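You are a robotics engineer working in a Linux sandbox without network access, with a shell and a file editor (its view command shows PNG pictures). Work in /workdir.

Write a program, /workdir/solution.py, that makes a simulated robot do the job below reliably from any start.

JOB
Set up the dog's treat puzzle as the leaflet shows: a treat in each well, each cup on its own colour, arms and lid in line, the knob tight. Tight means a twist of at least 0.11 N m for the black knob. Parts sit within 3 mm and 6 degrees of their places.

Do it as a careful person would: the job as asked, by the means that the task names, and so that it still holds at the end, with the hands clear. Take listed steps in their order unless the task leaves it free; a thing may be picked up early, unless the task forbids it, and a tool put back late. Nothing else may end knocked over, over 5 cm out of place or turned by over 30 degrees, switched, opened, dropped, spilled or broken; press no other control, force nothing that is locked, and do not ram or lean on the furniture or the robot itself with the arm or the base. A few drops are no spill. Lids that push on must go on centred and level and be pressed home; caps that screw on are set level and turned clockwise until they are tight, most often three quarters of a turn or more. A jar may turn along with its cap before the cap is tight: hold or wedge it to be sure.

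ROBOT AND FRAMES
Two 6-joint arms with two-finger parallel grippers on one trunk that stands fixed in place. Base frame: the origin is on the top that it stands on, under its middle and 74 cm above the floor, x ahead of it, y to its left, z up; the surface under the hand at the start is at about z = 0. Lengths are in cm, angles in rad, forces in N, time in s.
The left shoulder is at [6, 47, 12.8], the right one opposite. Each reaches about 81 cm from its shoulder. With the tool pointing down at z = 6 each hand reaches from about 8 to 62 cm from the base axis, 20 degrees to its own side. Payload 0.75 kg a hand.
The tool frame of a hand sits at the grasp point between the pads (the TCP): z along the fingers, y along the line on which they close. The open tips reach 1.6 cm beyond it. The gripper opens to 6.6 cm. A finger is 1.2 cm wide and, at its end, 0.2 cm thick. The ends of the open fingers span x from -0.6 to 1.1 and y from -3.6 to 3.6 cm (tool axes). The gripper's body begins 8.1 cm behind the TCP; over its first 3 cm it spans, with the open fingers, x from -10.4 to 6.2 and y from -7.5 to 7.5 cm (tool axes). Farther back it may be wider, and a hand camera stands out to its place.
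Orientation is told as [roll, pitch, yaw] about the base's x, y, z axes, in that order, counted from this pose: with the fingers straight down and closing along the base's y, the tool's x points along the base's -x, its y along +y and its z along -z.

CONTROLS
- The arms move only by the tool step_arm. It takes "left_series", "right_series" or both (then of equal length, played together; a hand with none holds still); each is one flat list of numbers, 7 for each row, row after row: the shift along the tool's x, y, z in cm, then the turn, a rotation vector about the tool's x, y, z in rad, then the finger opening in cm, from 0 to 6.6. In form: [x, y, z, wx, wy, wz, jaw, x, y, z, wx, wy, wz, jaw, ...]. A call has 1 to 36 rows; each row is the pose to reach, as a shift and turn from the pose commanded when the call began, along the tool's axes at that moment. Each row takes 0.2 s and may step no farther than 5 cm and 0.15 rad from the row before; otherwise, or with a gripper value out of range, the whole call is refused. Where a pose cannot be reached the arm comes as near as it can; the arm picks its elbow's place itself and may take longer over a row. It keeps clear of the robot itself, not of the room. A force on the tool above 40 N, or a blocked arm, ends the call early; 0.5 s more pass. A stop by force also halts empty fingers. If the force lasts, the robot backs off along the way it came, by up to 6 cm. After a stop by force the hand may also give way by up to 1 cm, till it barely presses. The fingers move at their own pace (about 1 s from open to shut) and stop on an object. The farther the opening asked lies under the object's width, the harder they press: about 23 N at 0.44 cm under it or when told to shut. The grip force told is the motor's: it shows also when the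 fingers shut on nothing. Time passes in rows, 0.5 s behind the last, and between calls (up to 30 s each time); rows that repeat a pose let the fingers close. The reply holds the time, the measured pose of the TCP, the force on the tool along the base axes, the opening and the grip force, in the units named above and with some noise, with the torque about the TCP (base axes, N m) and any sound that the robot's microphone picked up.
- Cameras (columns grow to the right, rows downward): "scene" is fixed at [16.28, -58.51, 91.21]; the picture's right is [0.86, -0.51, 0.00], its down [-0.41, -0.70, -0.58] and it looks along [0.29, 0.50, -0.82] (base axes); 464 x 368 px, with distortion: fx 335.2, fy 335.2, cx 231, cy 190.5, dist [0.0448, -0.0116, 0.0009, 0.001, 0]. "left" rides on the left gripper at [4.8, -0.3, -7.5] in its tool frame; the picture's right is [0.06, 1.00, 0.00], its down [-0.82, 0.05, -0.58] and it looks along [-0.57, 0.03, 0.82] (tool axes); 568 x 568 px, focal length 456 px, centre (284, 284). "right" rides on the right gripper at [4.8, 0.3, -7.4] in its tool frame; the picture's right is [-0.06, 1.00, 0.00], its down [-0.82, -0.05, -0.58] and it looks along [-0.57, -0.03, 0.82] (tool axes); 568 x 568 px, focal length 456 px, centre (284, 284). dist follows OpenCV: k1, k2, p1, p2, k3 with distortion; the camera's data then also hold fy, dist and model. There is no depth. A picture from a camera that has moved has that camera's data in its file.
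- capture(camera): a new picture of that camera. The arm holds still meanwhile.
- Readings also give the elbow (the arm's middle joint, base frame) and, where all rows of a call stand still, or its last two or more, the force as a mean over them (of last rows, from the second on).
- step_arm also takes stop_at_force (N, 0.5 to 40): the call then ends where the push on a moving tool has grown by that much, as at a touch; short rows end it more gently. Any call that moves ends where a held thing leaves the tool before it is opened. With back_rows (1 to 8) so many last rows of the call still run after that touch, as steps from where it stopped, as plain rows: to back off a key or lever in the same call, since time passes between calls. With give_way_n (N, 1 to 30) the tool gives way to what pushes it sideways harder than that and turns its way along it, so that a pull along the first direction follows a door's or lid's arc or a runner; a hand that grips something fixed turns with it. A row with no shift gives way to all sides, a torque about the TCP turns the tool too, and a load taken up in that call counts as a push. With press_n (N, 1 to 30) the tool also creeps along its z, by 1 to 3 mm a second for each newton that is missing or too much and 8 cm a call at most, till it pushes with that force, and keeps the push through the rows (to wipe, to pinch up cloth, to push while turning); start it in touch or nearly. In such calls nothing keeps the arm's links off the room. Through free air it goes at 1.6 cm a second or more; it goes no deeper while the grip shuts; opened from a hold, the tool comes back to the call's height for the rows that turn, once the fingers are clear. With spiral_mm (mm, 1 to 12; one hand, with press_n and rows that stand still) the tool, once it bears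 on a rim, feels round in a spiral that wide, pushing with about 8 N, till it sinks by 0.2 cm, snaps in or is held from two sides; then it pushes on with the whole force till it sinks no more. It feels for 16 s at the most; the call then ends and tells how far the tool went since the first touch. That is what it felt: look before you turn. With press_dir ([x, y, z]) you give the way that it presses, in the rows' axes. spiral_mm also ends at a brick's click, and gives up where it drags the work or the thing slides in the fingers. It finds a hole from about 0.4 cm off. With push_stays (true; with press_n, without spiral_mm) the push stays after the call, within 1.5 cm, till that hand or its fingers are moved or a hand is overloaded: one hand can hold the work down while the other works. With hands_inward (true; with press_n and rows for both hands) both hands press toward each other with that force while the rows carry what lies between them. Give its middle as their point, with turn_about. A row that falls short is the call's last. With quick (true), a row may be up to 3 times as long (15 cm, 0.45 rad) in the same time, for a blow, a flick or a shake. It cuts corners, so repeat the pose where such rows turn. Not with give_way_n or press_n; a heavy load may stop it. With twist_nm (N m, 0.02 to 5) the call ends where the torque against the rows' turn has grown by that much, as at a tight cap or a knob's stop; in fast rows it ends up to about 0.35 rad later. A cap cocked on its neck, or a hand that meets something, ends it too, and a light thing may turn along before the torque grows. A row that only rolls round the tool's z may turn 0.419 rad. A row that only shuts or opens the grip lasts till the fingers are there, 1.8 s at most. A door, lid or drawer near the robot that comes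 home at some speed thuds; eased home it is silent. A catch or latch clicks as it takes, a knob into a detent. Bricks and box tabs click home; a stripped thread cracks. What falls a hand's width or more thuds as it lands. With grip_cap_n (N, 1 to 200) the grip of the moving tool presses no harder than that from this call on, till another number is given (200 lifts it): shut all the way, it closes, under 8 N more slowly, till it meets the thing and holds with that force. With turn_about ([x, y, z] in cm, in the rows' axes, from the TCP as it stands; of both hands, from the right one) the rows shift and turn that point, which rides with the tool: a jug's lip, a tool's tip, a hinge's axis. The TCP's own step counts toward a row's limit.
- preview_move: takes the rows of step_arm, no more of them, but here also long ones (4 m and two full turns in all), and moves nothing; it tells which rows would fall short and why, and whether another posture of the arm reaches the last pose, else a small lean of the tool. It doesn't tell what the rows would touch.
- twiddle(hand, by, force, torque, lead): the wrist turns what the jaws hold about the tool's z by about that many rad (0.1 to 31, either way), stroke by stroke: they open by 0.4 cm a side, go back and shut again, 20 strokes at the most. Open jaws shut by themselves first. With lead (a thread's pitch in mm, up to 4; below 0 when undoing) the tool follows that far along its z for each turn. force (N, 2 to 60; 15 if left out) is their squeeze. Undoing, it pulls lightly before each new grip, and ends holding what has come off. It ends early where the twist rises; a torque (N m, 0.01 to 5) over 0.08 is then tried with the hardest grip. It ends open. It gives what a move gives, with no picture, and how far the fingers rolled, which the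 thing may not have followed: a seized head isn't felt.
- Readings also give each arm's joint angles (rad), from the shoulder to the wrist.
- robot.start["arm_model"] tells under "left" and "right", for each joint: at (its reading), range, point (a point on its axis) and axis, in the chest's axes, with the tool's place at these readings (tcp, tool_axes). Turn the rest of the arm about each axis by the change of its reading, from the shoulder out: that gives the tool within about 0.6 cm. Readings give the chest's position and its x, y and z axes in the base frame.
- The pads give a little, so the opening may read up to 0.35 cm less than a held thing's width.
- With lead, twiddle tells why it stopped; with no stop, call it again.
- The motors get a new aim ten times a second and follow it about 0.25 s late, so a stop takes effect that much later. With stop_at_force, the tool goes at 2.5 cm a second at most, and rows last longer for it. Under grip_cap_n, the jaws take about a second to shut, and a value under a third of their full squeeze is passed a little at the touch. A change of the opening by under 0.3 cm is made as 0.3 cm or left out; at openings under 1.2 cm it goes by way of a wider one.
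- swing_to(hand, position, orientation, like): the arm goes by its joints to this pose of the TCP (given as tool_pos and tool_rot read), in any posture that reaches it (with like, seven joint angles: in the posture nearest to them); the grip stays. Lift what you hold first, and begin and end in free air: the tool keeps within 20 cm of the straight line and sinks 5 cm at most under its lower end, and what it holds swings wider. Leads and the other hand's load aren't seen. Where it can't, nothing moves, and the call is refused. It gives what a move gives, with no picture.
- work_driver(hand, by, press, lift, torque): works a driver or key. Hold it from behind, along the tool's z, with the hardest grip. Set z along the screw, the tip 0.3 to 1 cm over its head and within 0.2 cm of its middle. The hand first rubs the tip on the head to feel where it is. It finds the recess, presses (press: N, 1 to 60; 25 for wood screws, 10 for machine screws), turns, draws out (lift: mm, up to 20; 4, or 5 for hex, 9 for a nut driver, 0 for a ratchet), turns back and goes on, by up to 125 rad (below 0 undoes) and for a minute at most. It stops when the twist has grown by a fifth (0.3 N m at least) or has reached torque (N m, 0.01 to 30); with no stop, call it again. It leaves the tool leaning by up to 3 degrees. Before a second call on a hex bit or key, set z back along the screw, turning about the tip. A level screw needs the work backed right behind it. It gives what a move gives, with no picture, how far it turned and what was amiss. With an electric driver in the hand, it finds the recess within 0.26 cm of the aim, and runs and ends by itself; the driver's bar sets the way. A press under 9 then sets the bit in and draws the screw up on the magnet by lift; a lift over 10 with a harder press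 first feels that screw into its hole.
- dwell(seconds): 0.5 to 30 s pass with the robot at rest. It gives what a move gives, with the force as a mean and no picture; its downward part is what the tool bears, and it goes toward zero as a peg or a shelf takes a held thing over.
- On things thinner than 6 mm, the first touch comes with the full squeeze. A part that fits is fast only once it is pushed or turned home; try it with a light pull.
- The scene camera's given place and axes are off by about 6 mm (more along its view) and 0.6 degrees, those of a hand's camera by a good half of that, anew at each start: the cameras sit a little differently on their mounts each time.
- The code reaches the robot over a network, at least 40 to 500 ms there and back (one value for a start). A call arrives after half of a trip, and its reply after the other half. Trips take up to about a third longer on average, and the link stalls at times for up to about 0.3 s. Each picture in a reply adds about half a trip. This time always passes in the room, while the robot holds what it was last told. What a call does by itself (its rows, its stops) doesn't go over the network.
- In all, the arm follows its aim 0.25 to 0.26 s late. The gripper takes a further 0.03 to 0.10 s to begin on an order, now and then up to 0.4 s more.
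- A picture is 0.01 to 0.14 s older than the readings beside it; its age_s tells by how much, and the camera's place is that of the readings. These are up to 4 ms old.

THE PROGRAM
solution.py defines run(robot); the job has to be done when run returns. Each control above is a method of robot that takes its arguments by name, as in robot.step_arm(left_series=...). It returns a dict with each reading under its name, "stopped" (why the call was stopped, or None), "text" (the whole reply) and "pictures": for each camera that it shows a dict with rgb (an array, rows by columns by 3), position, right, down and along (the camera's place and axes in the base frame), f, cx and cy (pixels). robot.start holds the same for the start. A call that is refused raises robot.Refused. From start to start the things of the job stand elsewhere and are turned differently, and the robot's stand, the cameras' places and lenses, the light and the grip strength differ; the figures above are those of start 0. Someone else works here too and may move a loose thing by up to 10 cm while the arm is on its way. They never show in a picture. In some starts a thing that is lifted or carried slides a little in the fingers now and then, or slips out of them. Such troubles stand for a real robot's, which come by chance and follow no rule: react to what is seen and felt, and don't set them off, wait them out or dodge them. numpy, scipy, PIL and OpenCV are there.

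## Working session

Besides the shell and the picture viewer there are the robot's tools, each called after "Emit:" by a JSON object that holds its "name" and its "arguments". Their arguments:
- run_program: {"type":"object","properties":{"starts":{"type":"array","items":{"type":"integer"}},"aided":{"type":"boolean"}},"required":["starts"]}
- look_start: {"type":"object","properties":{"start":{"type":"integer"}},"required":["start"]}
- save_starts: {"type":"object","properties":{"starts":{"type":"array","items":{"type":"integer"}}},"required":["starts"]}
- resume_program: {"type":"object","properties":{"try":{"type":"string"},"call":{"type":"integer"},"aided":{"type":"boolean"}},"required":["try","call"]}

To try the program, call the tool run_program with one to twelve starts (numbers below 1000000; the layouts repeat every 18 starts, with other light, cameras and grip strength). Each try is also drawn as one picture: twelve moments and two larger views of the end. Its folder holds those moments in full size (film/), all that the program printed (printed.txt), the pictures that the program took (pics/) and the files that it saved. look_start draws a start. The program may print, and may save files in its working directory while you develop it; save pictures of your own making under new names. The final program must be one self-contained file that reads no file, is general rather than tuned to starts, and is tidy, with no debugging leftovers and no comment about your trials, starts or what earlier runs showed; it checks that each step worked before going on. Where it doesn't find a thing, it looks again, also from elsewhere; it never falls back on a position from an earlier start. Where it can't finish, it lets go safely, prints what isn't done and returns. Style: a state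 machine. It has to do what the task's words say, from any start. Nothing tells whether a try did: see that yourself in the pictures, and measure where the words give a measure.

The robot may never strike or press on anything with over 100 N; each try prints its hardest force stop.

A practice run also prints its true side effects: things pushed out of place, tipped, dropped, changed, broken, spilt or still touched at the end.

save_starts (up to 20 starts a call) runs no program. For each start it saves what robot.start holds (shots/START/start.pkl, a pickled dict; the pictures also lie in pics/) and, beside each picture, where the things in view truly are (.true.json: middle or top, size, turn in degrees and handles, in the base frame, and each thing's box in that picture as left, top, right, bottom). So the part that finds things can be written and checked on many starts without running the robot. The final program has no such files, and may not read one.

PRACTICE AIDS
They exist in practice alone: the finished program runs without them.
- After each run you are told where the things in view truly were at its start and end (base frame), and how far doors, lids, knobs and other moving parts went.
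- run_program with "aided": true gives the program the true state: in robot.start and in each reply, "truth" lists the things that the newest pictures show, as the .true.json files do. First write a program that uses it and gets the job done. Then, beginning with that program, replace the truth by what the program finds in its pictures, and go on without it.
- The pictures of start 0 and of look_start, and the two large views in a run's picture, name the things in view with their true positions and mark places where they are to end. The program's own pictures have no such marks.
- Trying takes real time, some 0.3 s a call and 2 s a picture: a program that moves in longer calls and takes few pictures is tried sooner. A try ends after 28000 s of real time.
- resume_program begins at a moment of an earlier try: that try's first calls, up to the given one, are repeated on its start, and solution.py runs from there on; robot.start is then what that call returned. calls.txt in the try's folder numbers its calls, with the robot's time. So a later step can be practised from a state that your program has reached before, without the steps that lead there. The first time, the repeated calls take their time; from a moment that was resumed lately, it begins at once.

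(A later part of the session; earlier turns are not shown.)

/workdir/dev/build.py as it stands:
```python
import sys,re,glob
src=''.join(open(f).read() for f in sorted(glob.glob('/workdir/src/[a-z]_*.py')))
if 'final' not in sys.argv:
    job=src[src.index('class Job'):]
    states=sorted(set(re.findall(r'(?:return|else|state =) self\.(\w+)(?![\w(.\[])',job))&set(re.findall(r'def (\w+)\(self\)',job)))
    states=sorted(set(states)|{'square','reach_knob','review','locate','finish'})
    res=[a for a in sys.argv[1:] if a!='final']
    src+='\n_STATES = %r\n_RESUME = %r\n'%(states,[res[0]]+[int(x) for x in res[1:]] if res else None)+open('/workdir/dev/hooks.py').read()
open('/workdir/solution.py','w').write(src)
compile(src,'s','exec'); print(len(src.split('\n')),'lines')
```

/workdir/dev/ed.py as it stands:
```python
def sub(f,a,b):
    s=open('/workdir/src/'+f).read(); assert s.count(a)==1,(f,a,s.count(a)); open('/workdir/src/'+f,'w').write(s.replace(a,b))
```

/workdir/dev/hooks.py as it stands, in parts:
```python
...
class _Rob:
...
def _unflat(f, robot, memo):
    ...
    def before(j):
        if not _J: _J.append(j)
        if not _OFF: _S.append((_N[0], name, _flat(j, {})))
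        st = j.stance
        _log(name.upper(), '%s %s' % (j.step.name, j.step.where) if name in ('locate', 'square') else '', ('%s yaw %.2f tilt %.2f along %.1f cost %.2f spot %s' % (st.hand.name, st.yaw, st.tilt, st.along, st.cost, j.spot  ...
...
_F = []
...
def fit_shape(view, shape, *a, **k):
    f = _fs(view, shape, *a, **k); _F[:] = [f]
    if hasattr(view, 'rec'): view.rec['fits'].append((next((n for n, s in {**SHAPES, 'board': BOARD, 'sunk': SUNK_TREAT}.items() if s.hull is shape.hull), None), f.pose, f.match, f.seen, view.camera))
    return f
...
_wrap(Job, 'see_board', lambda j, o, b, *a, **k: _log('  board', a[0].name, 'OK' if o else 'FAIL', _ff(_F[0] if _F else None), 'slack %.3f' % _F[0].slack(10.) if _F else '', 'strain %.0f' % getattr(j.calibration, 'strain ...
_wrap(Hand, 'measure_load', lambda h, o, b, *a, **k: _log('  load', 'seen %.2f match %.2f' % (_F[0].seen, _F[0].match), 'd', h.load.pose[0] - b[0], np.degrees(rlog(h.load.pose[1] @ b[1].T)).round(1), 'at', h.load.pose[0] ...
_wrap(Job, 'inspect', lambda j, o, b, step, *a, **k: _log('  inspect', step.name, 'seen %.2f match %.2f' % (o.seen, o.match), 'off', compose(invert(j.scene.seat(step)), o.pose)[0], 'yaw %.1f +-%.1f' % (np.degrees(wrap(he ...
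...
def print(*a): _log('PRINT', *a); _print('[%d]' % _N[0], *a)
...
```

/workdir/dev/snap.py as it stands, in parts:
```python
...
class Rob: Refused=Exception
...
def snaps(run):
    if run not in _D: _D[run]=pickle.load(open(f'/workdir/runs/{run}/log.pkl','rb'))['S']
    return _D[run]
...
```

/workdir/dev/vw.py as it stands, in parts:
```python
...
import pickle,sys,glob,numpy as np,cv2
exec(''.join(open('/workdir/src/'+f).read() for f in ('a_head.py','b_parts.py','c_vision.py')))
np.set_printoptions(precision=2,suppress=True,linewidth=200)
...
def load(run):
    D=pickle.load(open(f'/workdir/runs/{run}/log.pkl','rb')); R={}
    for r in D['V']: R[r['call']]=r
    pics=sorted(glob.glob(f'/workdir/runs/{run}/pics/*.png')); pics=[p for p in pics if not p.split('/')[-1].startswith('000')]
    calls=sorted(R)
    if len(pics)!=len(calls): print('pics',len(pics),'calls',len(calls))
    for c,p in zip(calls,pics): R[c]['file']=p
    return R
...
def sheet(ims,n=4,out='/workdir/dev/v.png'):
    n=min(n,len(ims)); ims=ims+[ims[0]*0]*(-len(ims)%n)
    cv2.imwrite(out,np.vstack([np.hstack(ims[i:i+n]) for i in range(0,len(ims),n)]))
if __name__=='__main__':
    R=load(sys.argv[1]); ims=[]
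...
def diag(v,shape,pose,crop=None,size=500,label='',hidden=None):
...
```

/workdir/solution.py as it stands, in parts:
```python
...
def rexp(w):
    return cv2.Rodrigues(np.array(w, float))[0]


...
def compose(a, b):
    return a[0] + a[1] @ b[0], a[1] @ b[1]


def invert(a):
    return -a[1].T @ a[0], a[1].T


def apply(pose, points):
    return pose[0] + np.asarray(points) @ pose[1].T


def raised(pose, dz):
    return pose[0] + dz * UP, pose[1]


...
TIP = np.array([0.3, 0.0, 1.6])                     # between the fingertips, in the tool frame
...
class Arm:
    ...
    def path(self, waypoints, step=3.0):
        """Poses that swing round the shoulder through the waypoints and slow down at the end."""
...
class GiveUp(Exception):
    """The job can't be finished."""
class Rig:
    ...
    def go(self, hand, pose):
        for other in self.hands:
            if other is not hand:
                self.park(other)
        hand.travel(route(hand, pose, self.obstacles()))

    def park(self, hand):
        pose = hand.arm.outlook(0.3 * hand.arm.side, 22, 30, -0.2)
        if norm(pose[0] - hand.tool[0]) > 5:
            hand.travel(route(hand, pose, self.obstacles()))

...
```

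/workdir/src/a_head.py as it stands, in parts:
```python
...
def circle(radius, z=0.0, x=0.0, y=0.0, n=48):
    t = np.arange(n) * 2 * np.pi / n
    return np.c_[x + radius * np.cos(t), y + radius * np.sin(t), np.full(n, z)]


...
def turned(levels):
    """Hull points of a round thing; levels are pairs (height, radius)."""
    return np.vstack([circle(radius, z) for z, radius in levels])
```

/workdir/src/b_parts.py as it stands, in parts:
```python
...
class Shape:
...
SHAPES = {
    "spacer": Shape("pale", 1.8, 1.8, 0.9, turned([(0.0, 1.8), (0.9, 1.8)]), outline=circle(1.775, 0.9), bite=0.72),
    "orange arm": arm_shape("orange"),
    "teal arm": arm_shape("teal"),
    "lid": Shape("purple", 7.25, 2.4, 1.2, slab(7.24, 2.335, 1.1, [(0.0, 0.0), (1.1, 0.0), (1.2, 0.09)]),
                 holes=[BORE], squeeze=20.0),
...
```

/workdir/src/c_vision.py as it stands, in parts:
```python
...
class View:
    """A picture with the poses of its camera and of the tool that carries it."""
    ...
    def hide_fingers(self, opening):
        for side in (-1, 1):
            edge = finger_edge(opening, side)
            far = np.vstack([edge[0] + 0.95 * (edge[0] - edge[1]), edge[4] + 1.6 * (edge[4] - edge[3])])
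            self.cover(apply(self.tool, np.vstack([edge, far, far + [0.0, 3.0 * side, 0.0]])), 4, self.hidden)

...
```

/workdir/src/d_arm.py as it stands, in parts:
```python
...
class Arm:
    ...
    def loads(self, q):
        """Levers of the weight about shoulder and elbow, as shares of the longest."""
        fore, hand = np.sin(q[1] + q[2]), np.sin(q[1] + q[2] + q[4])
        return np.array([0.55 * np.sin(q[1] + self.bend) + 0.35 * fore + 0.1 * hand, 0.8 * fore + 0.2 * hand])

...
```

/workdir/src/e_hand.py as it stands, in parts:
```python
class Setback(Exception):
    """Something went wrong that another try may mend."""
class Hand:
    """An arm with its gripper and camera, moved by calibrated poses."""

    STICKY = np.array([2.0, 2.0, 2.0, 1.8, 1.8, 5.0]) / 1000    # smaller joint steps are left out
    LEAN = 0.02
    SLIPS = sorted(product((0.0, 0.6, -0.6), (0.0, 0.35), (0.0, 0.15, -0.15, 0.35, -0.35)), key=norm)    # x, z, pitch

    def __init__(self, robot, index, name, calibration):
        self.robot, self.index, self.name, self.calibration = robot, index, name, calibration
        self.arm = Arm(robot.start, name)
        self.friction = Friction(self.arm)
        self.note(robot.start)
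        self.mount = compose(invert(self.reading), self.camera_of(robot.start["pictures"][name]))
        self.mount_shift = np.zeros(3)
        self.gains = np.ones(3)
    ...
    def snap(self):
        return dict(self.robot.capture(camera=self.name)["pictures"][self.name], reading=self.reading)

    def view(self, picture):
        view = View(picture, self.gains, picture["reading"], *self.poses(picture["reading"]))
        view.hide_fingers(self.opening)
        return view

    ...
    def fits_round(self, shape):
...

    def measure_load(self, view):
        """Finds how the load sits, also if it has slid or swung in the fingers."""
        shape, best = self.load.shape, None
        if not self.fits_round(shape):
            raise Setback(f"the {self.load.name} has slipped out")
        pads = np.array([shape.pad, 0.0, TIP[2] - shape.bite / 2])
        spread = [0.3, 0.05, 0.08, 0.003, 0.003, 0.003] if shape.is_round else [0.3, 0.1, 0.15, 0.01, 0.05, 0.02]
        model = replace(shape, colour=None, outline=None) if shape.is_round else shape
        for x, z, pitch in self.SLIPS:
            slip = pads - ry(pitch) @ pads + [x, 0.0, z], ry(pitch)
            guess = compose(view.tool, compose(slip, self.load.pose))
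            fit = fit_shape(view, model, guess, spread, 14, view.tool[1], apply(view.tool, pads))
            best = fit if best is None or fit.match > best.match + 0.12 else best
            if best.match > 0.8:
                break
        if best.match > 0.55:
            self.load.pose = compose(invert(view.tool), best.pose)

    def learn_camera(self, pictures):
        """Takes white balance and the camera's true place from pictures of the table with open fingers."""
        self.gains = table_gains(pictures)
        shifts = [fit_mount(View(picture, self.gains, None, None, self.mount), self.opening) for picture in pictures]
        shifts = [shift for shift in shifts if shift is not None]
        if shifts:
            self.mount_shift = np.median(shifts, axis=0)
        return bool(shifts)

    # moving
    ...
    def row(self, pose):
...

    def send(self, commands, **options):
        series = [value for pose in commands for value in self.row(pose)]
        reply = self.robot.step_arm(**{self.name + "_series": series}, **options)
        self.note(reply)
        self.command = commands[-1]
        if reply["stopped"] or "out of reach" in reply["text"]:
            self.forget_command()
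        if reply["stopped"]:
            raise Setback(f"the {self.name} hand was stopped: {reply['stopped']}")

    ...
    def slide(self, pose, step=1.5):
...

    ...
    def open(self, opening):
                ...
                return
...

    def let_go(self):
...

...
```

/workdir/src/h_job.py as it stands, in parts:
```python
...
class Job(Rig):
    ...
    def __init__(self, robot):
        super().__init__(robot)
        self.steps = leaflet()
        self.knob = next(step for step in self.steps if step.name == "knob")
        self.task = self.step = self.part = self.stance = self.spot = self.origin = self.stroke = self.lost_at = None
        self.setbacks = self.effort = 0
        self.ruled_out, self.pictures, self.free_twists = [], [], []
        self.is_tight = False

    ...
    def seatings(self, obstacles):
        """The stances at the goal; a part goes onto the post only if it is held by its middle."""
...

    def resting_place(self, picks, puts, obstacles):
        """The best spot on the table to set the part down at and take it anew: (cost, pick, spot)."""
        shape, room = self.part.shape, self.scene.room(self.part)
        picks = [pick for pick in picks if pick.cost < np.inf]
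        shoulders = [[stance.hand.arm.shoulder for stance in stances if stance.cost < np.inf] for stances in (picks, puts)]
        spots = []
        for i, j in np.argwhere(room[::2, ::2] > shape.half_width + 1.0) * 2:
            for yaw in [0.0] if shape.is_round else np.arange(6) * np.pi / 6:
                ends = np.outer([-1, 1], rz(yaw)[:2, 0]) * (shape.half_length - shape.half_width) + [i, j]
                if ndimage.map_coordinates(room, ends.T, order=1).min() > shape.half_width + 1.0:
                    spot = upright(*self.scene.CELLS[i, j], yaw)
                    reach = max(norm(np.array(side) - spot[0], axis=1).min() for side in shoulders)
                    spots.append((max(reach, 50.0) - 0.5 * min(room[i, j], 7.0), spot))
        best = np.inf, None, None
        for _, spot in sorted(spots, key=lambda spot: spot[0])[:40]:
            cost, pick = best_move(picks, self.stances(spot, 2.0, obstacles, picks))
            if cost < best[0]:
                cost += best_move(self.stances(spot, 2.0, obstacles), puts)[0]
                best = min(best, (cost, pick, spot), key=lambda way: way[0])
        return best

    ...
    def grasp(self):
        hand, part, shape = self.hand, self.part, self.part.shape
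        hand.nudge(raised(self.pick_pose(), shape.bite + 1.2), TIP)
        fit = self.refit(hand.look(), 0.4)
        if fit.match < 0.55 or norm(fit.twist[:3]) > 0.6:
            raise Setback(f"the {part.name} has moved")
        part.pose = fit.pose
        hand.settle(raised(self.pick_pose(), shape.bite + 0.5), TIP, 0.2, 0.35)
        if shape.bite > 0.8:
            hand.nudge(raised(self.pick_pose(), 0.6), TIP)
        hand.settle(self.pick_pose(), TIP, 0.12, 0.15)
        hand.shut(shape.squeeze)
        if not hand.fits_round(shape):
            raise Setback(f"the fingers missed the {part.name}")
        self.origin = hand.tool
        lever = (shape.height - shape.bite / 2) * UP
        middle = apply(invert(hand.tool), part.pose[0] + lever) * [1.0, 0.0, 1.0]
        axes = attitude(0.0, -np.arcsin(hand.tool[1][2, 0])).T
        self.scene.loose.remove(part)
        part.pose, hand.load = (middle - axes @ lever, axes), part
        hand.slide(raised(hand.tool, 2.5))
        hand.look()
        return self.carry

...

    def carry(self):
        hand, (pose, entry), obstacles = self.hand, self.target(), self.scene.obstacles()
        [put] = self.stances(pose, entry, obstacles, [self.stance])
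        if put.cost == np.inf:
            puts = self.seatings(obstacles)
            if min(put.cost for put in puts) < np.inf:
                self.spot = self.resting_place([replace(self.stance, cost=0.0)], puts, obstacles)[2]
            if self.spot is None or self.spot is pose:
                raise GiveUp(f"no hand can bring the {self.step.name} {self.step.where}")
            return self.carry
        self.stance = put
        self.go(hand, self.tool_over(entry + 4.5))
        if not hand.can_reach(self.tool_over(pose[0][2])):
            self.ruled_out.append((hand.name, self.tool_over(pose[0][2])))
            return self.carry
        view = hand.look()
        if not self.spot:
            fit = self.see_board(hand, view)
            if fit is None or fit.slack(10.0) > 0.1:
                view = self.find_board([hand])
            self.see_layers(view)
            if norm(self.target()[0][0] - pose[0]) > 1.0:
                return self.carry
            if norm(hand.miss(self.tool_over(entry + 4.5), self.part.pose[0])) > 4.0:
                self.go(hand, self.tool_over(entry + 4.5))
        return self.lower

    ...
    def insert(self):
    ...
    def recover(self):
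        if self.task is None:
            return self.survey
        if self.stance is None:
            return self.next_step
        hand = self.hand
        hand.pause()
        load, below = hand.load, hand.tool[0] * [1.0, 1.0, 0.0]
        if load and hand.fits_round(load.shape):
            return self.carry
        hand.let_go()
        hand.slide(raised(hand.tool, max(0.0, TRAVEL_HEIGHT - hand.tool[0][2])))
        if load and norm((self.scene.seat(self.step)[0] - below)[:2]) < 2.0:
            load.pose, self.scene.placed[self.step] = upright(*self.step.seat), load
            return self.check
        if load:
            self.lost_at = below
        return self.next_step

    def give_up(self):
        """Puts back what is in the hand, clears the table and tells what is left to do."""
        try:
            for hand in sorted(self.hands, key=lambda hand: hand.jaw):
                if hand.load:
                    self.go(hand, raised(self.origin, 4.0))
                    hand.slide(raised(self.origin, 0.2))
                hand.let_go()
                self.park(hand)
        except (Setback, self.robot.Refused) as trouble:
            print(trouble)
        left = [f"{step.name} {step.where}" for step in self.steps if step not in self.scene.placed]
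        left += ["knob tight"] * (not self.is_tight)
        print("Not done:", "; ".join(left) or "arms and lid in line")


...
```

```bash
cd /workdir && cp -r src old/src_v4 && python3 - <<'E'
import sys; sys.path.insert(0,'dev')
from ed import sub
s=open('src/e_hand.py').read()
a=s.index('    def measure_load'); b=s.index('    def learn_camera')
s=s[:a]+'''    def measure_load(self, view):
        """Finds how the load sits, also if it has slid or swung in the fingers."""
        shape, pose = self.load.shape, compose(view.tool, self.load.pose)
        if not self.fits_round(shape):
            raise Setback(f"the {self.load.name} has slipped out")
        pads = apply(view.tool, [shape.pad, 0.0, TIP[2] - shape.bite / 2])
        model = replace(shape, colour=None, outline=None) if shape.is_round else shape
        turns = [0.003, 0.003, 0.003] if shape.is_round else [0.01, 0.05, 0.02]

        def attempt(shifts, x=0.0, z=0.0, pitch=0.0):
            turn = rexp(pitch * pose[1][:, 1])
            guess = pads + turn @ (pose[0] - pads) + pose[1] @ [x, 0.0, z], turn @ pose[1]
            return fit_shape(view, model, guess, shifts + turns, 14, pose[1], pads)

        best = attempt([0.3, 0.07, 0.1])
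        score = best.match - 0.2 * (norm(best.twist[:3]) > 0.15)
        for x, z, pitch in self.SLIPS + self.SWINGS * (not shape.is_round):
            if score > 0.8:
                break
            fit = attempt([0.1, 0.07, 0.25], x, z, pitch)
            if fit.match > score + 0.1:
                best, score = fit, fit.match
        if best.match > 0.55:
            self.load.pose = compose(invert(view.tool), best.pose)
        return best

'''+s[b:]
open('src/e_hand.py','w').write(s)
sub('e_hand.py','''    SLIPS = sorted(product((0.0, 0.6, -0.6), (0.0, 0.35), (0.0, 0.15, -0.15, 0.35, -0.35)), key=norm)    # x, z, pitch
''','''    SLIPS = [(0.0, -0.25, 0.0), (0.0, -0.6, 0.0), (0.0, 0.35, 0.0), (0.6, 0.0, 0.0), (-0.6, 0.0, 0.0)]    # x, z, pitch
    SWINGS = list(product([0.0], (0.0, -0.4), (0.15, -0.15, 0.35, -0.35)))
''')
sub('e_hand.py','''        series = [value for pose in commands for value in self.row(pose)]
        reply = self.robot.step_arm(**{self.name + "_series": series}, **options)
''','''        rows = [np.array(self.row(pose)) for pose in commands]
        parts = 1 + int(max(norm(rows[0][:3]) / 4.5, norm(rows[0][3:5]) / 0.1, abs(rows[0][5]) / 0.4))
        rows[:0] = [rows[0] * ([k / parts] * 6 + [1.0]) for k in range(1, parts)]
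        reply = self.robot.step_arm(**{self.name + "_series": np.concatenate(rows).tolist()}, **options)
''')
sub('h_job.py','''        if put.cost == np.inf:
            puts = self.seatings(obstacles)
            if min(put.cost for put in puts) < np.inf:
                self.spot = self.resting_place([replace(self.stance, cost=0.0)], puts, obstacles)[2]
            if self.spot is None or self.spot is pose:
                raise GiveUp(f"no hand can bring the {self.step.name} {self.step.where}")
            return self.carry
''','''        if put.cost == np.inf:
            return self.set_aside
''')
sub('h_job.py','''    def carry(self):
''','''    def set_aside(self):
        """Chooses a spot at which the part in the hand is put down to be taken anew."""
        obstacles = self.scene.obstacles()
        self.spot = self.resting_place([replace(self.stance, cost=0.0)], self.seatings(obstacles), obstacles)[2]
        if self.spot is None:
            raise GiveUp(f"no hand can bring the {self.step.name} {self.step.where}")
        return self.carry

    def carry(self):
''')
sub('h_job.py','''        shoulders = [[stance.hand.arm.shoulder for stance in stances if stance.cost < np.inf] for stances in (picks, puts)]
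        spots = []
''','''        shoulders = [[stance.hand.arm.shoulder for stance in stances if stance.cost < np.inf] for stances in (picks, puts)]
        best, spots = (np.inf, None, None), []
        if not all(shoulders):
            return best
''')
sub('h_job.py','''        best = np.inf, None, None
''','')
sub('h_job.py','''        if load and hand.fits_round(load.shape):
            return self.carry
''','''        if load and hand.fits_round(load.shape):
            self.fumbles += 1
            return self.set_aside if self.fumbles > 1 else self.carry
''')
sub('h_job.py','''        self.origin = hand.tool
''','''        self.origin, self.fumbles = hand.tool, 0
''')
sub('h_job.py','self.setbacks = self.effort = 0\n','self.setbacks = self.effort = self.fumbles = 0\n')
sub('h_job.py','''        try:
            for hand in sorted(self.hands, key=lambda hand: hand.jaw):
                if hand.load:
                    self.go(hand, raised(self.origin, 4.0))
                    hand.slide(raised(self.origin, 0.2))
                hand.let_go()
                self.park(hand)
        except (Setback, self.robot.Refused) as trouble:
            print(trouble)
''','''        for hand in sorted(self.hands, key=lambda hand: hand.jaw):
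            for action in (self.put_back, Hand.let_go, self.park):
                try:
                    action(hand)
                except (Setback, self.robot.Refused) as trouble:
                    print(trouble)
''')
sub('h_job.py','''    def give_up(self):
''','''    def put_back(self, hand):
        if hand.load:
            self.go(hand, raised(self.origin, 4.0))
            hand.slide(raised(self.origin, 0.2))

    def give_up(self):
''')
s=open('dev/hooks.py').read()
s=s.replace("(_F[0].seen, _F[0].match), 'd'","(o.seen, o.match), 'd'")
open('dev/hooks.py','w').write(s)
E
python3 dev/build.py; grep -n "_STATES =" solution.py; cat dev/snap.py
```

```text
2003 lines
1898:_STATES = ['approach', 'calibrate', 'carry', 'check', 'finish', 'grasp', 'grip_knob', 'insert', 'locate', 'lower', 'next_step', 'plan', 'reach_knob', 'recover', 'release', 'review', 'see_stack', 'set_aside', 'square', 'survey', 'take_stock', 'turn_knob']
import pickle,sys,glob
src=''.join(open(f).read() for f in sorted(glob.glob('/workdir/src/[a-z]_*.py')))
exec(src)
np.set_printoptions(precision=2,suppress=True,linewidth=200)
h=open('/workdir/dev/hooks.py').read(); exec(h[h.index('def _unflat'):h.index('def _wrap')])
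class Rob: Refused=Exception
_D={}
def snaps(run):
    if run not in _D: _D[run]=pickle.load(open(f'/workdir/runs/{run}/log.pkl','rb'))['S']
    return _D[run]
def job(run,call,idx=-1):
    n,name,f=[s for s in snaps(run) if s[0]==call][idx]
    j=_unflat(f,Rob(),{}); j.at=name; return j
```

```bash
cd /workdir && python3 - <<'E'
import sys; sys.path.insert(0,'dev')
from ed import sub
sub('e_hand.py','max(norm(rows[0][:3]) / 4.5, norm(rows[0][3:5]) / 0.1, abs(rows[0][5]) / 0.4)','max(norm(rows[0][:3]) / 4.5, norm(rows[0][3:6]) / 0.14)')
E
cat > dev/loads.py <<'E'
"""re-measure all loads of runs offline"""
import sys,re
sys.path.insert(0,'/workdir/dev')
exec(open('/workdir/dev/snap.py').read())
import vw
for run in sys.argv[1:]:
    R=vw.load(run); S=snaps(run); out=[]; n=0
    for l in open(f'/workdir/runs/{run}/log.txt'):
        m=re.match(r'\s*(\d+)\s+load .* d \[(.*?)\] .* at \[(.*?)\]',l)
        if not m: continue
        c=int(m[1]); before=[s for s in S if s[0]<c][-1]
        if before[1]=='grasp':
            after=[s for s in S if s[0]>=c][0]; j=_unflat(after[2],Rob(),{})
        else: j=_unflat(before[2],Rob(),{})
        h=j.hand
        if not h.load: continue
        d=np.array(m[2].split(),float); at=np.array(m[3].split(),float)
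        h.load.pose=(at-d,h.load.pose[1]); r=R[c]; h.opening=r['opening']
        pic=dict(r['pic'],rgb=cv2.imread(r['file'])[...,::-1].copy())
        v=View(pic,r['gains'],r['reading'],r['tool'],r['camera']); v.hide_fingers(r['opening'])
        f=h.measure_load(v); n+=1
        if f.match<.8 or norm(h.load.pose[0]-at)>.04 or norm(d)>.15: print(run,c,h.load.name,before[1],'m %.2f'%f.match,'old d',d,'new d',h.load.pose[0]-at+d)
    print(run,n,'loads')
E
python3 dev/loads.py 022_start0 022_start5 022_start11 022_start14 022_start16 022_start9 022_start3
```

```text
022_start0 66 spacer grasp m 0.85 old d [-0.08  0.01  0.17] new d [-0.11  0.01  0.23]
022_start0 327 knob grasp m 1.00 old d [0.13 0.01 0.13] new d [0.05 0.02 0.3 ]
022_start0 330 knob carry m 1.00 old d [-0.04 -0.02  0.08] new d [-0.06 -0.03  0.12]
022_start0 332 knob lower m 1.00 old d [-0.04  0.01  0.08] new d [-0.07  0.01  0.13]
022_start0 611 blue cup grasp m 0.74 old d [-0.01 -0.02 -0.01] new d [-0.01 -0.02 -0.01]
022_start0 638 green cup lower m 0.76 old d [-0.   -0.01  0.  ] new d [-0.   -0.01  0.  ]
022_start0 656 green cup grasp m 0.80 old d [-0.05  0.   -0.01] new d [-0.05  0.   -0.01]
022_start0 64 loads
022_start5 66 spacer grasp m 1.00 old d [-0.07 -0.04  0.14] new d [-0.08 -0.04  0.17]
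022_start5 69 spacer carry m 0.57 old d [-0.01 -0.01  0.03] new d [-0.17  0.    0.22]
022_start5 175 treat lower m 0.69 old d [-0.01  0.    0.01] new d [-0.01 -0.    0.01]
022_start5 218 treat grasp m 1.00 old d [-0.16 -0.02  0.01] new d [-0.15 -0.02 -0.01]
022_start5 62 loads
022_start11 56 spacer grasp m 1.00 old d [-0.07 -0.    0.14] new d [-0.08  0.    0.17]
022_start11 178 treat grasp m 1.00 old d [-0.15 -0.01  0.05] new d [-0.15 -0.01  0.04]
022_start11 243 treat carry m 0.71 old d [0.34 0.02 0.07] new d [0.25 0.01 0.4 ]
022_start11 245 treat lower m 0.48 old d [0. 0. 0.] new d [0. 0. 0.]
022_start11 20 loads
022_start14 61 spacer grasp m 1.00 old d [-0.06 -0.02  0.15] new d [-0.08 -0.02  0.2 ]
022_start14 167 teal arm carry m 0.96 old d [0.01 0.01 0.64] new d [0.01 0.01 0.64]
022_start14 213 treat carry m 0.97 old d [ 0.16 -0.    0.16] new d [ 0.11 -0.    0.29]
022_start14 28 loads
022_start16 60 spacer grasp m 1.00 old d [-0.15 -0.    0.15] new d [-0.17 -0.    0.2 ]
022_start16 249 lid carry m 0.98 old d [0.03 0.   0.58] new d [ 0.02 -0.    0.6 ]
022_start16 61 loads
022_start9 58 spacer grasp m 0.93 old d [-0.15 -0.01  0.17] new d [-0.16 -0.    0.19]
022_start9 330 knob grasp m 0.97 old d [-0.14  0.    0.09] new d [-0.14  0.01  0.1 ]
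022_start9 34 loads
022_start3 61 spacer grasp m 0.98 old d [-0.15  0.01  0.14] new d [-0.15  0.01  0.16]
022_start3 339 knob grasp m 0.95 old d [-0.15  0.01  0.08] new d [-0.15  0.01  0.1 ]
022_start3 63 loads
```

```bash
cd /workdir && cat > dev/loadbias.py <<'E'
import sys,re,os
sys.path.insert(0,'/workdir/dev')
exec(open('/workdir/dev/snap.py').read())
import vw
def collect(runs):
    out=[]
    for run in runs:
        R=vw.load(run); S=snaps(run)
        for l in open(f'/workdir/runs/{run}/log.txt'):
            m=re.match(r'\s*(\d+)\s+load .* d \[(.*?)\] .* at \[(.*?)\]',l)
            if not m: continue
            c=int(m[1]); before=[s for s in S if s[0]<c][-1]
            if before[1]!='grasp': continue
            j=_unflat([s for s in S if s[0]>=c][0][2],Rob(),{}); h=j.hand
            if not h.load: continue
            d=np.array(m[2].split(),float); at=np.array(m[3].split(),float); r=R[c]
            out.append((run,c,h.load.name,(at-d,h.load.pose[1]),r))
    return out
if __name__=='__main__':
    D=collect(sys.argv[1:]); pickle.dump(D,open('/workdir/dev/loads.pkl','wb')); print(len(D))
E
python3 dev/loadbias.py $(ls runs | grep -E '^(022|017)') && cat > dev/loadbias2.py <<'E'
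import sys
exec(open('/workdir/dev/snap.py').read())
D=pickle.load(open('/workdir/dev/loads.pkl','rb'))
def views(name):
    for run,c,n,pose,r in D:
        if name in n:
            pic=dict(r['pic'],rgb=cv2.imread(r['file'])[...,::-1].copy())
            v=View(pic,r['gains'],r['reading'],r['tool'],r['camera']); v.hide_fingers(r['opening']); yield n,pose,v
def test(name,hull=None,V=None):
    T=[]
    for n,pose,v in V or views(name):
        s=SHAPES[n]; m=replace(s,colour=None,outline=None) if s.is_round else s
        if hull is not None: m=replace(m,hull=hull)
        p=compose(v.tool,pose)
        f=fit_shape(v,m,p,[.5,.1,.5]+([.003]*3 if s.is_round else [.01,.05,.02]),14,p[1],apply(v.tool,[s.pad,0,1.6-s.bite/2]))
        T.append(np.r_[p[1].T@(f.pose[0]-p[0]),f.match])
    T=np.array(T); print(name,len(T),'med',np.median(T,0),'sd',T.std(0)); return T
if __name__=='__main__':
    for name in ('spacer','arm','lid','knob','treat','cup'): test(name)
E
python3 dev/loadbias2.py
```

```text
131
spacer 11 med [ 0.18  0.   -0.18  0.97] sd [0.08 0.02 0.1  0.1 ]
arm 22 med [ 0.01 -0.   -0.04  0.98] sd [0.05 0.02 0.05 0.03]
lid 9 med [-0.01  0.   -0.05  0.99] sd [0.03 0.02 0.06 0.02]
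knob 7 med [ 0.06  0.01 -0.12  1.  ] sd [0.11 0.02 0.09 0.03]
treat 61 med [ 0.03 -0.01 -0.04  1.  ] sd [0.06 0.02 0.05 0.03]
cup 21 med [-0.01 -0.01  0.01  0.98] sd [0.05 0.03 0.03 0.08]
```

```bash
cd /workdir && cat > /tmp/t.py <<'E'
__name__='x'
exec(open('/workdir/dev/loadbias2.py').read())
V=list(views('spacer'))
for a,b in ((0.05,0.05),(0.08,0.08),(0.1,0.1),(0.12,0.12),(0.1,0),(0,0.1),(0.15,0.15)):
    print(a,b,end=' '); test('spacer',turned([(0,1.8-a),(a,1.8),(.9-b,1.8),(.9,1.8-b)]),V)
import sys; sys.path.insert(0,'/workdir/dev'); import vw
ims=[]
for n,pose,v in V[:4]:
    v.rgb=v.image.clip(0,255).astype(np.uint8); s=replace(SHAPES[n],colour=None,outline=None)
    ims.append(vw.diag(v,s,compose(v.tool,pose),(160,100,250),380,hidden=v.hidden))
V=list(views('knob'))
for n,pose,v in V[:4]:
    v.rgb=v.image.clip(0,255).astype(np.uint8); s=replace(SHAPES[n],colour=None,outline=None)
    ims.append(vw.diag(v,s,compose(v.tool,pose),(130,70,310),380,hidden=v.hidden))
vw.sheet(ims)
E
python3 /tmp/t.py
```

```text
Traceback (most recent call last):
  File "/tmp/t.py", line 2, in <module>
    exec(open('/workdir/dev/loadbias2.py').read())
    ~~~~^^^^^^^^^^^^^^^^^^^^^^^^^^^^^^^^^^^^^^^^^^
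  File "<string>", line 2, in <module>
  File "<string>", line 3, in <module>
  File "<string>", line 165, in <module>
AttributeError: 'NoneType' object has no attribute '__dict__'. Did you mean: '__dir__'?
```

View /workdir/dev/v.png

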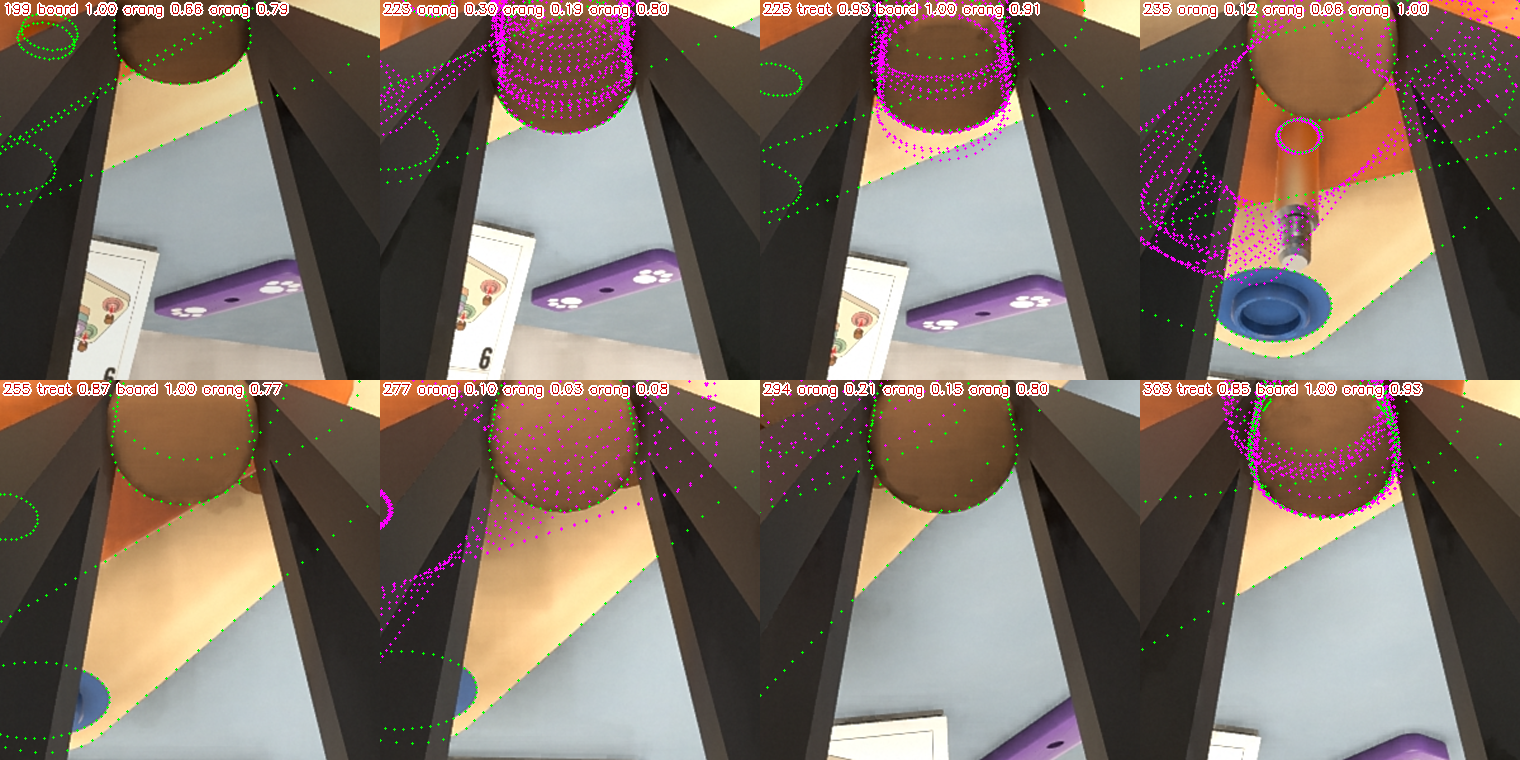

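```bash
cd /workdir && sed -i "s/^if __name__=='__main__':/if len(sys.argv)>1:/" dev/loadbias2.py && sed -i '1d' /tmp/t.py && python3 /tmp/t.py
```

```text
0.05 0.05 spacer 11 med [ 0.08 -0.   -0.08  1.  ] sd [0.08 0.02 0.13 0.1 ]
0.08 0.08 spacer 11 med [ 0.04 -0.01 -0.01  0.97] sd [0.08 0.02 0.13 0.08]
0.1 0.1 spacer 11 med [-0.   -0.01  0.03  0.95] sd [0.09 0.03 0.13 0.08]
0.12 0.12 spacer 11 med [-0.03 -0.01  0.08  0.9 ] sd [0.1  0.03 0.14 0.07]
0.1 0 spacer 11 med [ 0.08 -0.   -0.13  0.98] sd [0.08 0.02 0.14 0.1 ]
0 0.1 spacer 11 med [ 0.08 -0.01 -0.03  0.98] sd [0.08 0.02 0.13 0.09]
0.15 0.15 spacer 11 med [-0.07 -0.02  0.15  0.88] sd [0.13 0.03 0.14 0.07]
```

View /workdir/dev/v.png

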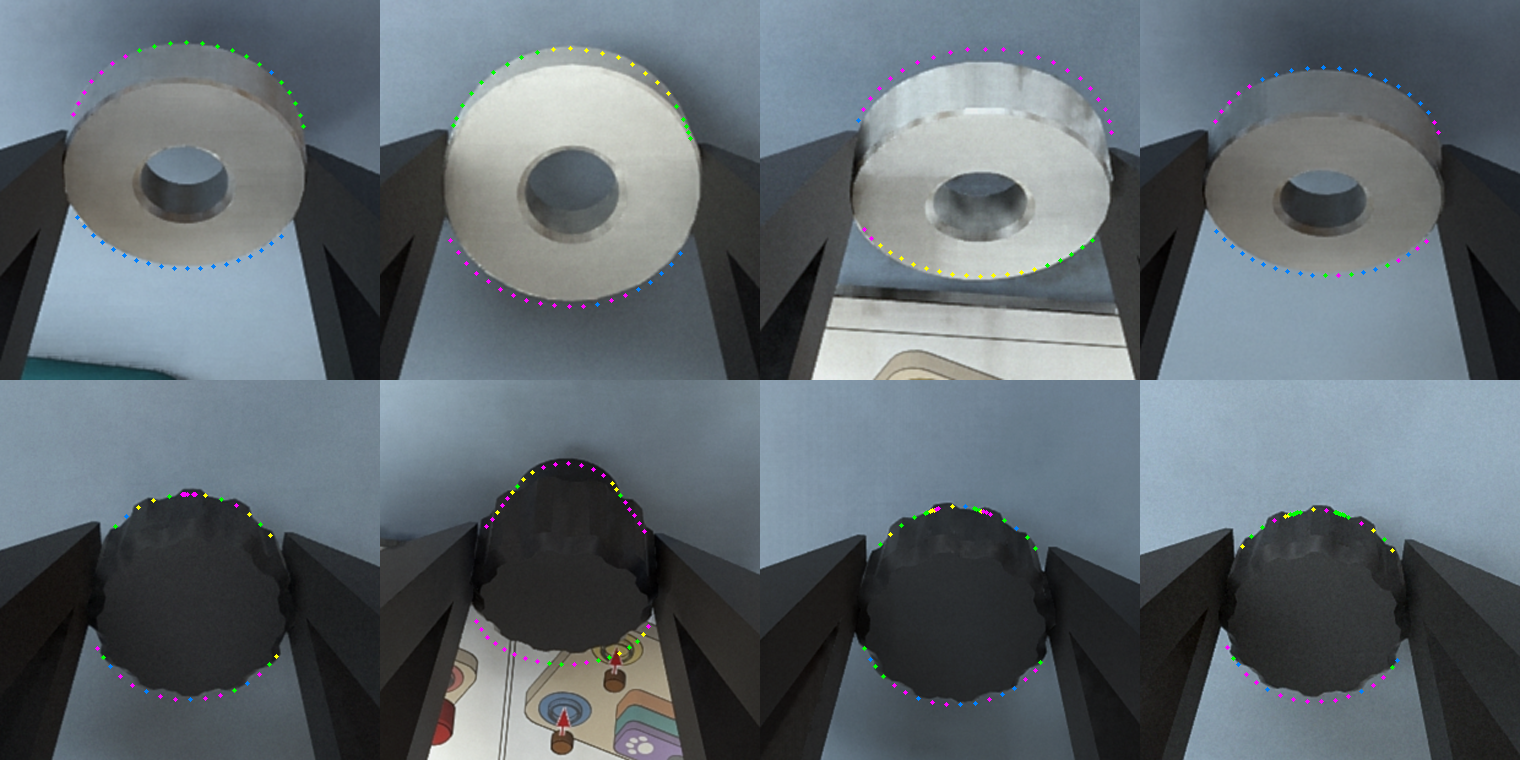

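```bash
cd /workdir && cat > /tmp/t.py <<'E'
exec(open('/workdir/dev/loadbias2.py').read())
V=list(views('knob'))
for lv in ([(0.0, 1.1), (1.5, 1.65), (2.6, 1.65), (2.8, 1.55)],[(0.0, 1.1), (1.5, 1.65), (2.6, 1.65), (2.8, 1.45)],[(0.0, 1.1), (1.5, 1.65), (2.55, 1.65), (2.8, 1.4)],[(0.0, 1.1), (1.3, 1.65), (2.6, 1.65), (2.8, 1.45)],[(0.0, 1.1), (1.4, 1.63), (2.6, 1.63), (2.8, 1.48)]):
    print(lv); T=test('knob',turned(lv),V); print(T[:,0],T[:,2],T[:,3])
E
python3 /tmp/t.py
```

```text
[(0.0, 1.1), (1.5, 1.65), (2.6, 1.65), (2.8, 1.55)]
knob 7 med [ 0.06  0.01 -0.12  1.  ] sd [0.11 0.02 0.09 0.03]
[0.   0.1  0.   0.06 0.29 0.   0.27] [-0.12 -0.34 -0.11 -0.24 -0.09 -0.14 -0.09] [1.   1.   1.   1.   0.95 1.   0.93]
[(0.0, 1.1), (1.5, 1.65), (2.6, 1.65), (2.8, 1.45)]
knob 7 med [ 0.01  0.   -0.05  1.  ] sd [0.09 0.02 0.08 0.02]
[-0.02  0.01 -0.02  0.03  0.2  -0.02  0.18] [-0.05 -0.22 -0.03 -0.15  0.   -0.06  0.02] [1.   1.   1.   1.   0.95 1.   0.95]
[(0.0, 1.1), (1.5, 1.65), (2.55, 1.65), (2.8, 1.4)]
knob 7 med [-0.03  0.    0.02  1.  ] sd [0.08 0.02 0.08 0.02]
[-0.04 -0.03 -0.06 -0.01  0.16 -0.03  0.12] [ 0.02 -0.16  0.06 -0.06  0.05  0.    0.07] [1.   0.98 1.   1.   0.95 1.   0.95]
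[(0.0, 1.1), (1.3, 1.65), (2.6, 1.65), (2.8, 1.45)]
knob 7 med [ 0.09  0.01 -0.13  1.  ] sd [0.07 0.02 0.09 0.01]
[0.09 0.07 0.08 0.09 0.23 0.05 0.2 ] [-0.16 -0.25 -0.13 -0.21 -0.01 -0.13  0.  ] [1.   1.   1.   1.   1.   1.   0.97]
[(0.0, 1.1), (1.4, 1.63), (2.6, 1.63), (2.8, 1.48)]
knob 7 med [ 0.    0.01 -0.03  1.  ] sd [0.1  0.02 0.08 0.02]
[-0.01  0.04 -0.02  0.    0.23 -0.02  0.21] [-0.03 -0.24 -0.   -0.1  -0.02 -0.04 -0.01] [1.   1.   1.   1.   0.95 1.   0.95]
```

```bash
cd /workdir && python3 - <<'E'
import sys; sys.path.insert(0,'dev')
from ed import sub
sub('b_parts.py','''    "spacer": Shape("pale", 1.8, 1.8, 0.9, turned([(0.0, 1.8), (0.9, 1.8)]), outline=circle(1.775, 0.9), bite=0.72),
''','''    "spacer": Shape("pale", 1.8, 1.8, 0.9, turned([(0.0, 1.72), (0.08, 1.8), (0.82, 1.8), (0.9, 1.72)]),
                    outline=circle(1.775, 0.9), bite=0.72),
''')
sub('b_parts.py','(2.6, 1.65), (2.8, 1.55)','(2.57, 1.65), (2.8, 1.42)')
sub('e_hand.py','best = attempt([0.3, 0.07, 0.1])','best = attempt([0.3, 0.07, 0.08])')
E
python3 dev/loads.py 022_start5 022_start0 022_start3 && python3 dev/build.py
```

```text
022_start5 66 spacer grasp m 0.97 old d [-0.07 -0.04  0.14] new d [-0.03 -0.04  0.03]
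022_start5 69 spacer carry m 0.61 old d [-0.01 -0.01  0.03] new d [-0.09 -0.01  0.04]
022_start5 71 spacer lower m 0.75 old d [-0.01  0.01  0.01] new d [ 0.03  0.01 -0.11]
022_start5 175 treat lower m 0.69 old d [-0.01  0.    0.01] new d [-0.01 -0.    0.01]
022_start5 218 treat grasp m 1.00 old d [-0.16 -0.02  0.01] new d [-0.15 -0.02 -0.01]
022_start5 292 knob grasp m 1.00 old d [ 0.03 -0.02  0.07] new d [ 0.03 -0.03  0.01]
022_start5 296 knob carry m 0.97 old d [-0.02 -0.01  0.03] new d [-0.01 -0.01 -0.03]
022_start5 298 knob lower m 0.97 old d [0.01 0.   0.  ] new d [-0.01 -0.   -0.05]
022_start5 62 loads
022_start0 66 spacer grasp m 0.90 old d [-0.08  0.01  0.17] new d [ 0.01 -0.01  0.  ]
022_start0 70 spacer carry m 0.95 old d [-0.02 -0.01  0.04] new d [ 0.06 -0.02 -0.14]
022_start0 72 spacer lower m 0.95 old d [ 0.   -0.    0.01] new d [ 0.09 -0.   -0.17]
022_start0 327 knob grasp m 1.00 old d [0.13 0.01 0.13] new d [0.13 0.01 0.05]
022_start0 330 knob carry m 1.00 old d [-0.04 -0.02  0.08] new d [-0.05 -0.02  0.02]
022_start0 332 knob lower m 1.00 old d [-0.04  0.01  0.08] new d [-0.05  0.    0.01]
022_start0 611 blue cup grasp m 0.74 old d [-0.01 -0.02 -0.01] new d [-0.01 -0.02 -0.01]
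022_start0 638 green cup lower m 0.76 old d [-0.   -0.01  0.  ] new d [-0.   -0.01  0.  ]
022_start0 656 green cup grasp m 0.80 old d [-0.05  0.   -0.01] new d [-0.05  0.   -0.01]
022_start0 64 loads
022_start3 61 spacer grasp m 1.00 old d [-0.15  0.01  0.14] new d [-0.06  0.02 -0.01]
022_start3 64 spacer carry m 1.00 old d [-0.02  0.    0.04] new d [ 0.06 -0.   -0.13]
022_start3 66 spacer lower m 0.98 old d [0.   0.01 0.02] new d [ 0.09  0.   -0.16]
022_start3 339 knob grasp m 0.95 old d [-0.15  0.01  0.08] new d [-0.14  0.02 -0.01]
022_start3 342 knob carry m 0.95 old d [-0.02  0.02  0.05] new d [-0.02  0.02 -0.03]
022_start3 344 knob lower m 1.00 old d [-0.02  0.01  0.02] new d [-0.02 -0.   -0.05]
022_start3 63 loads
2004 lines
```

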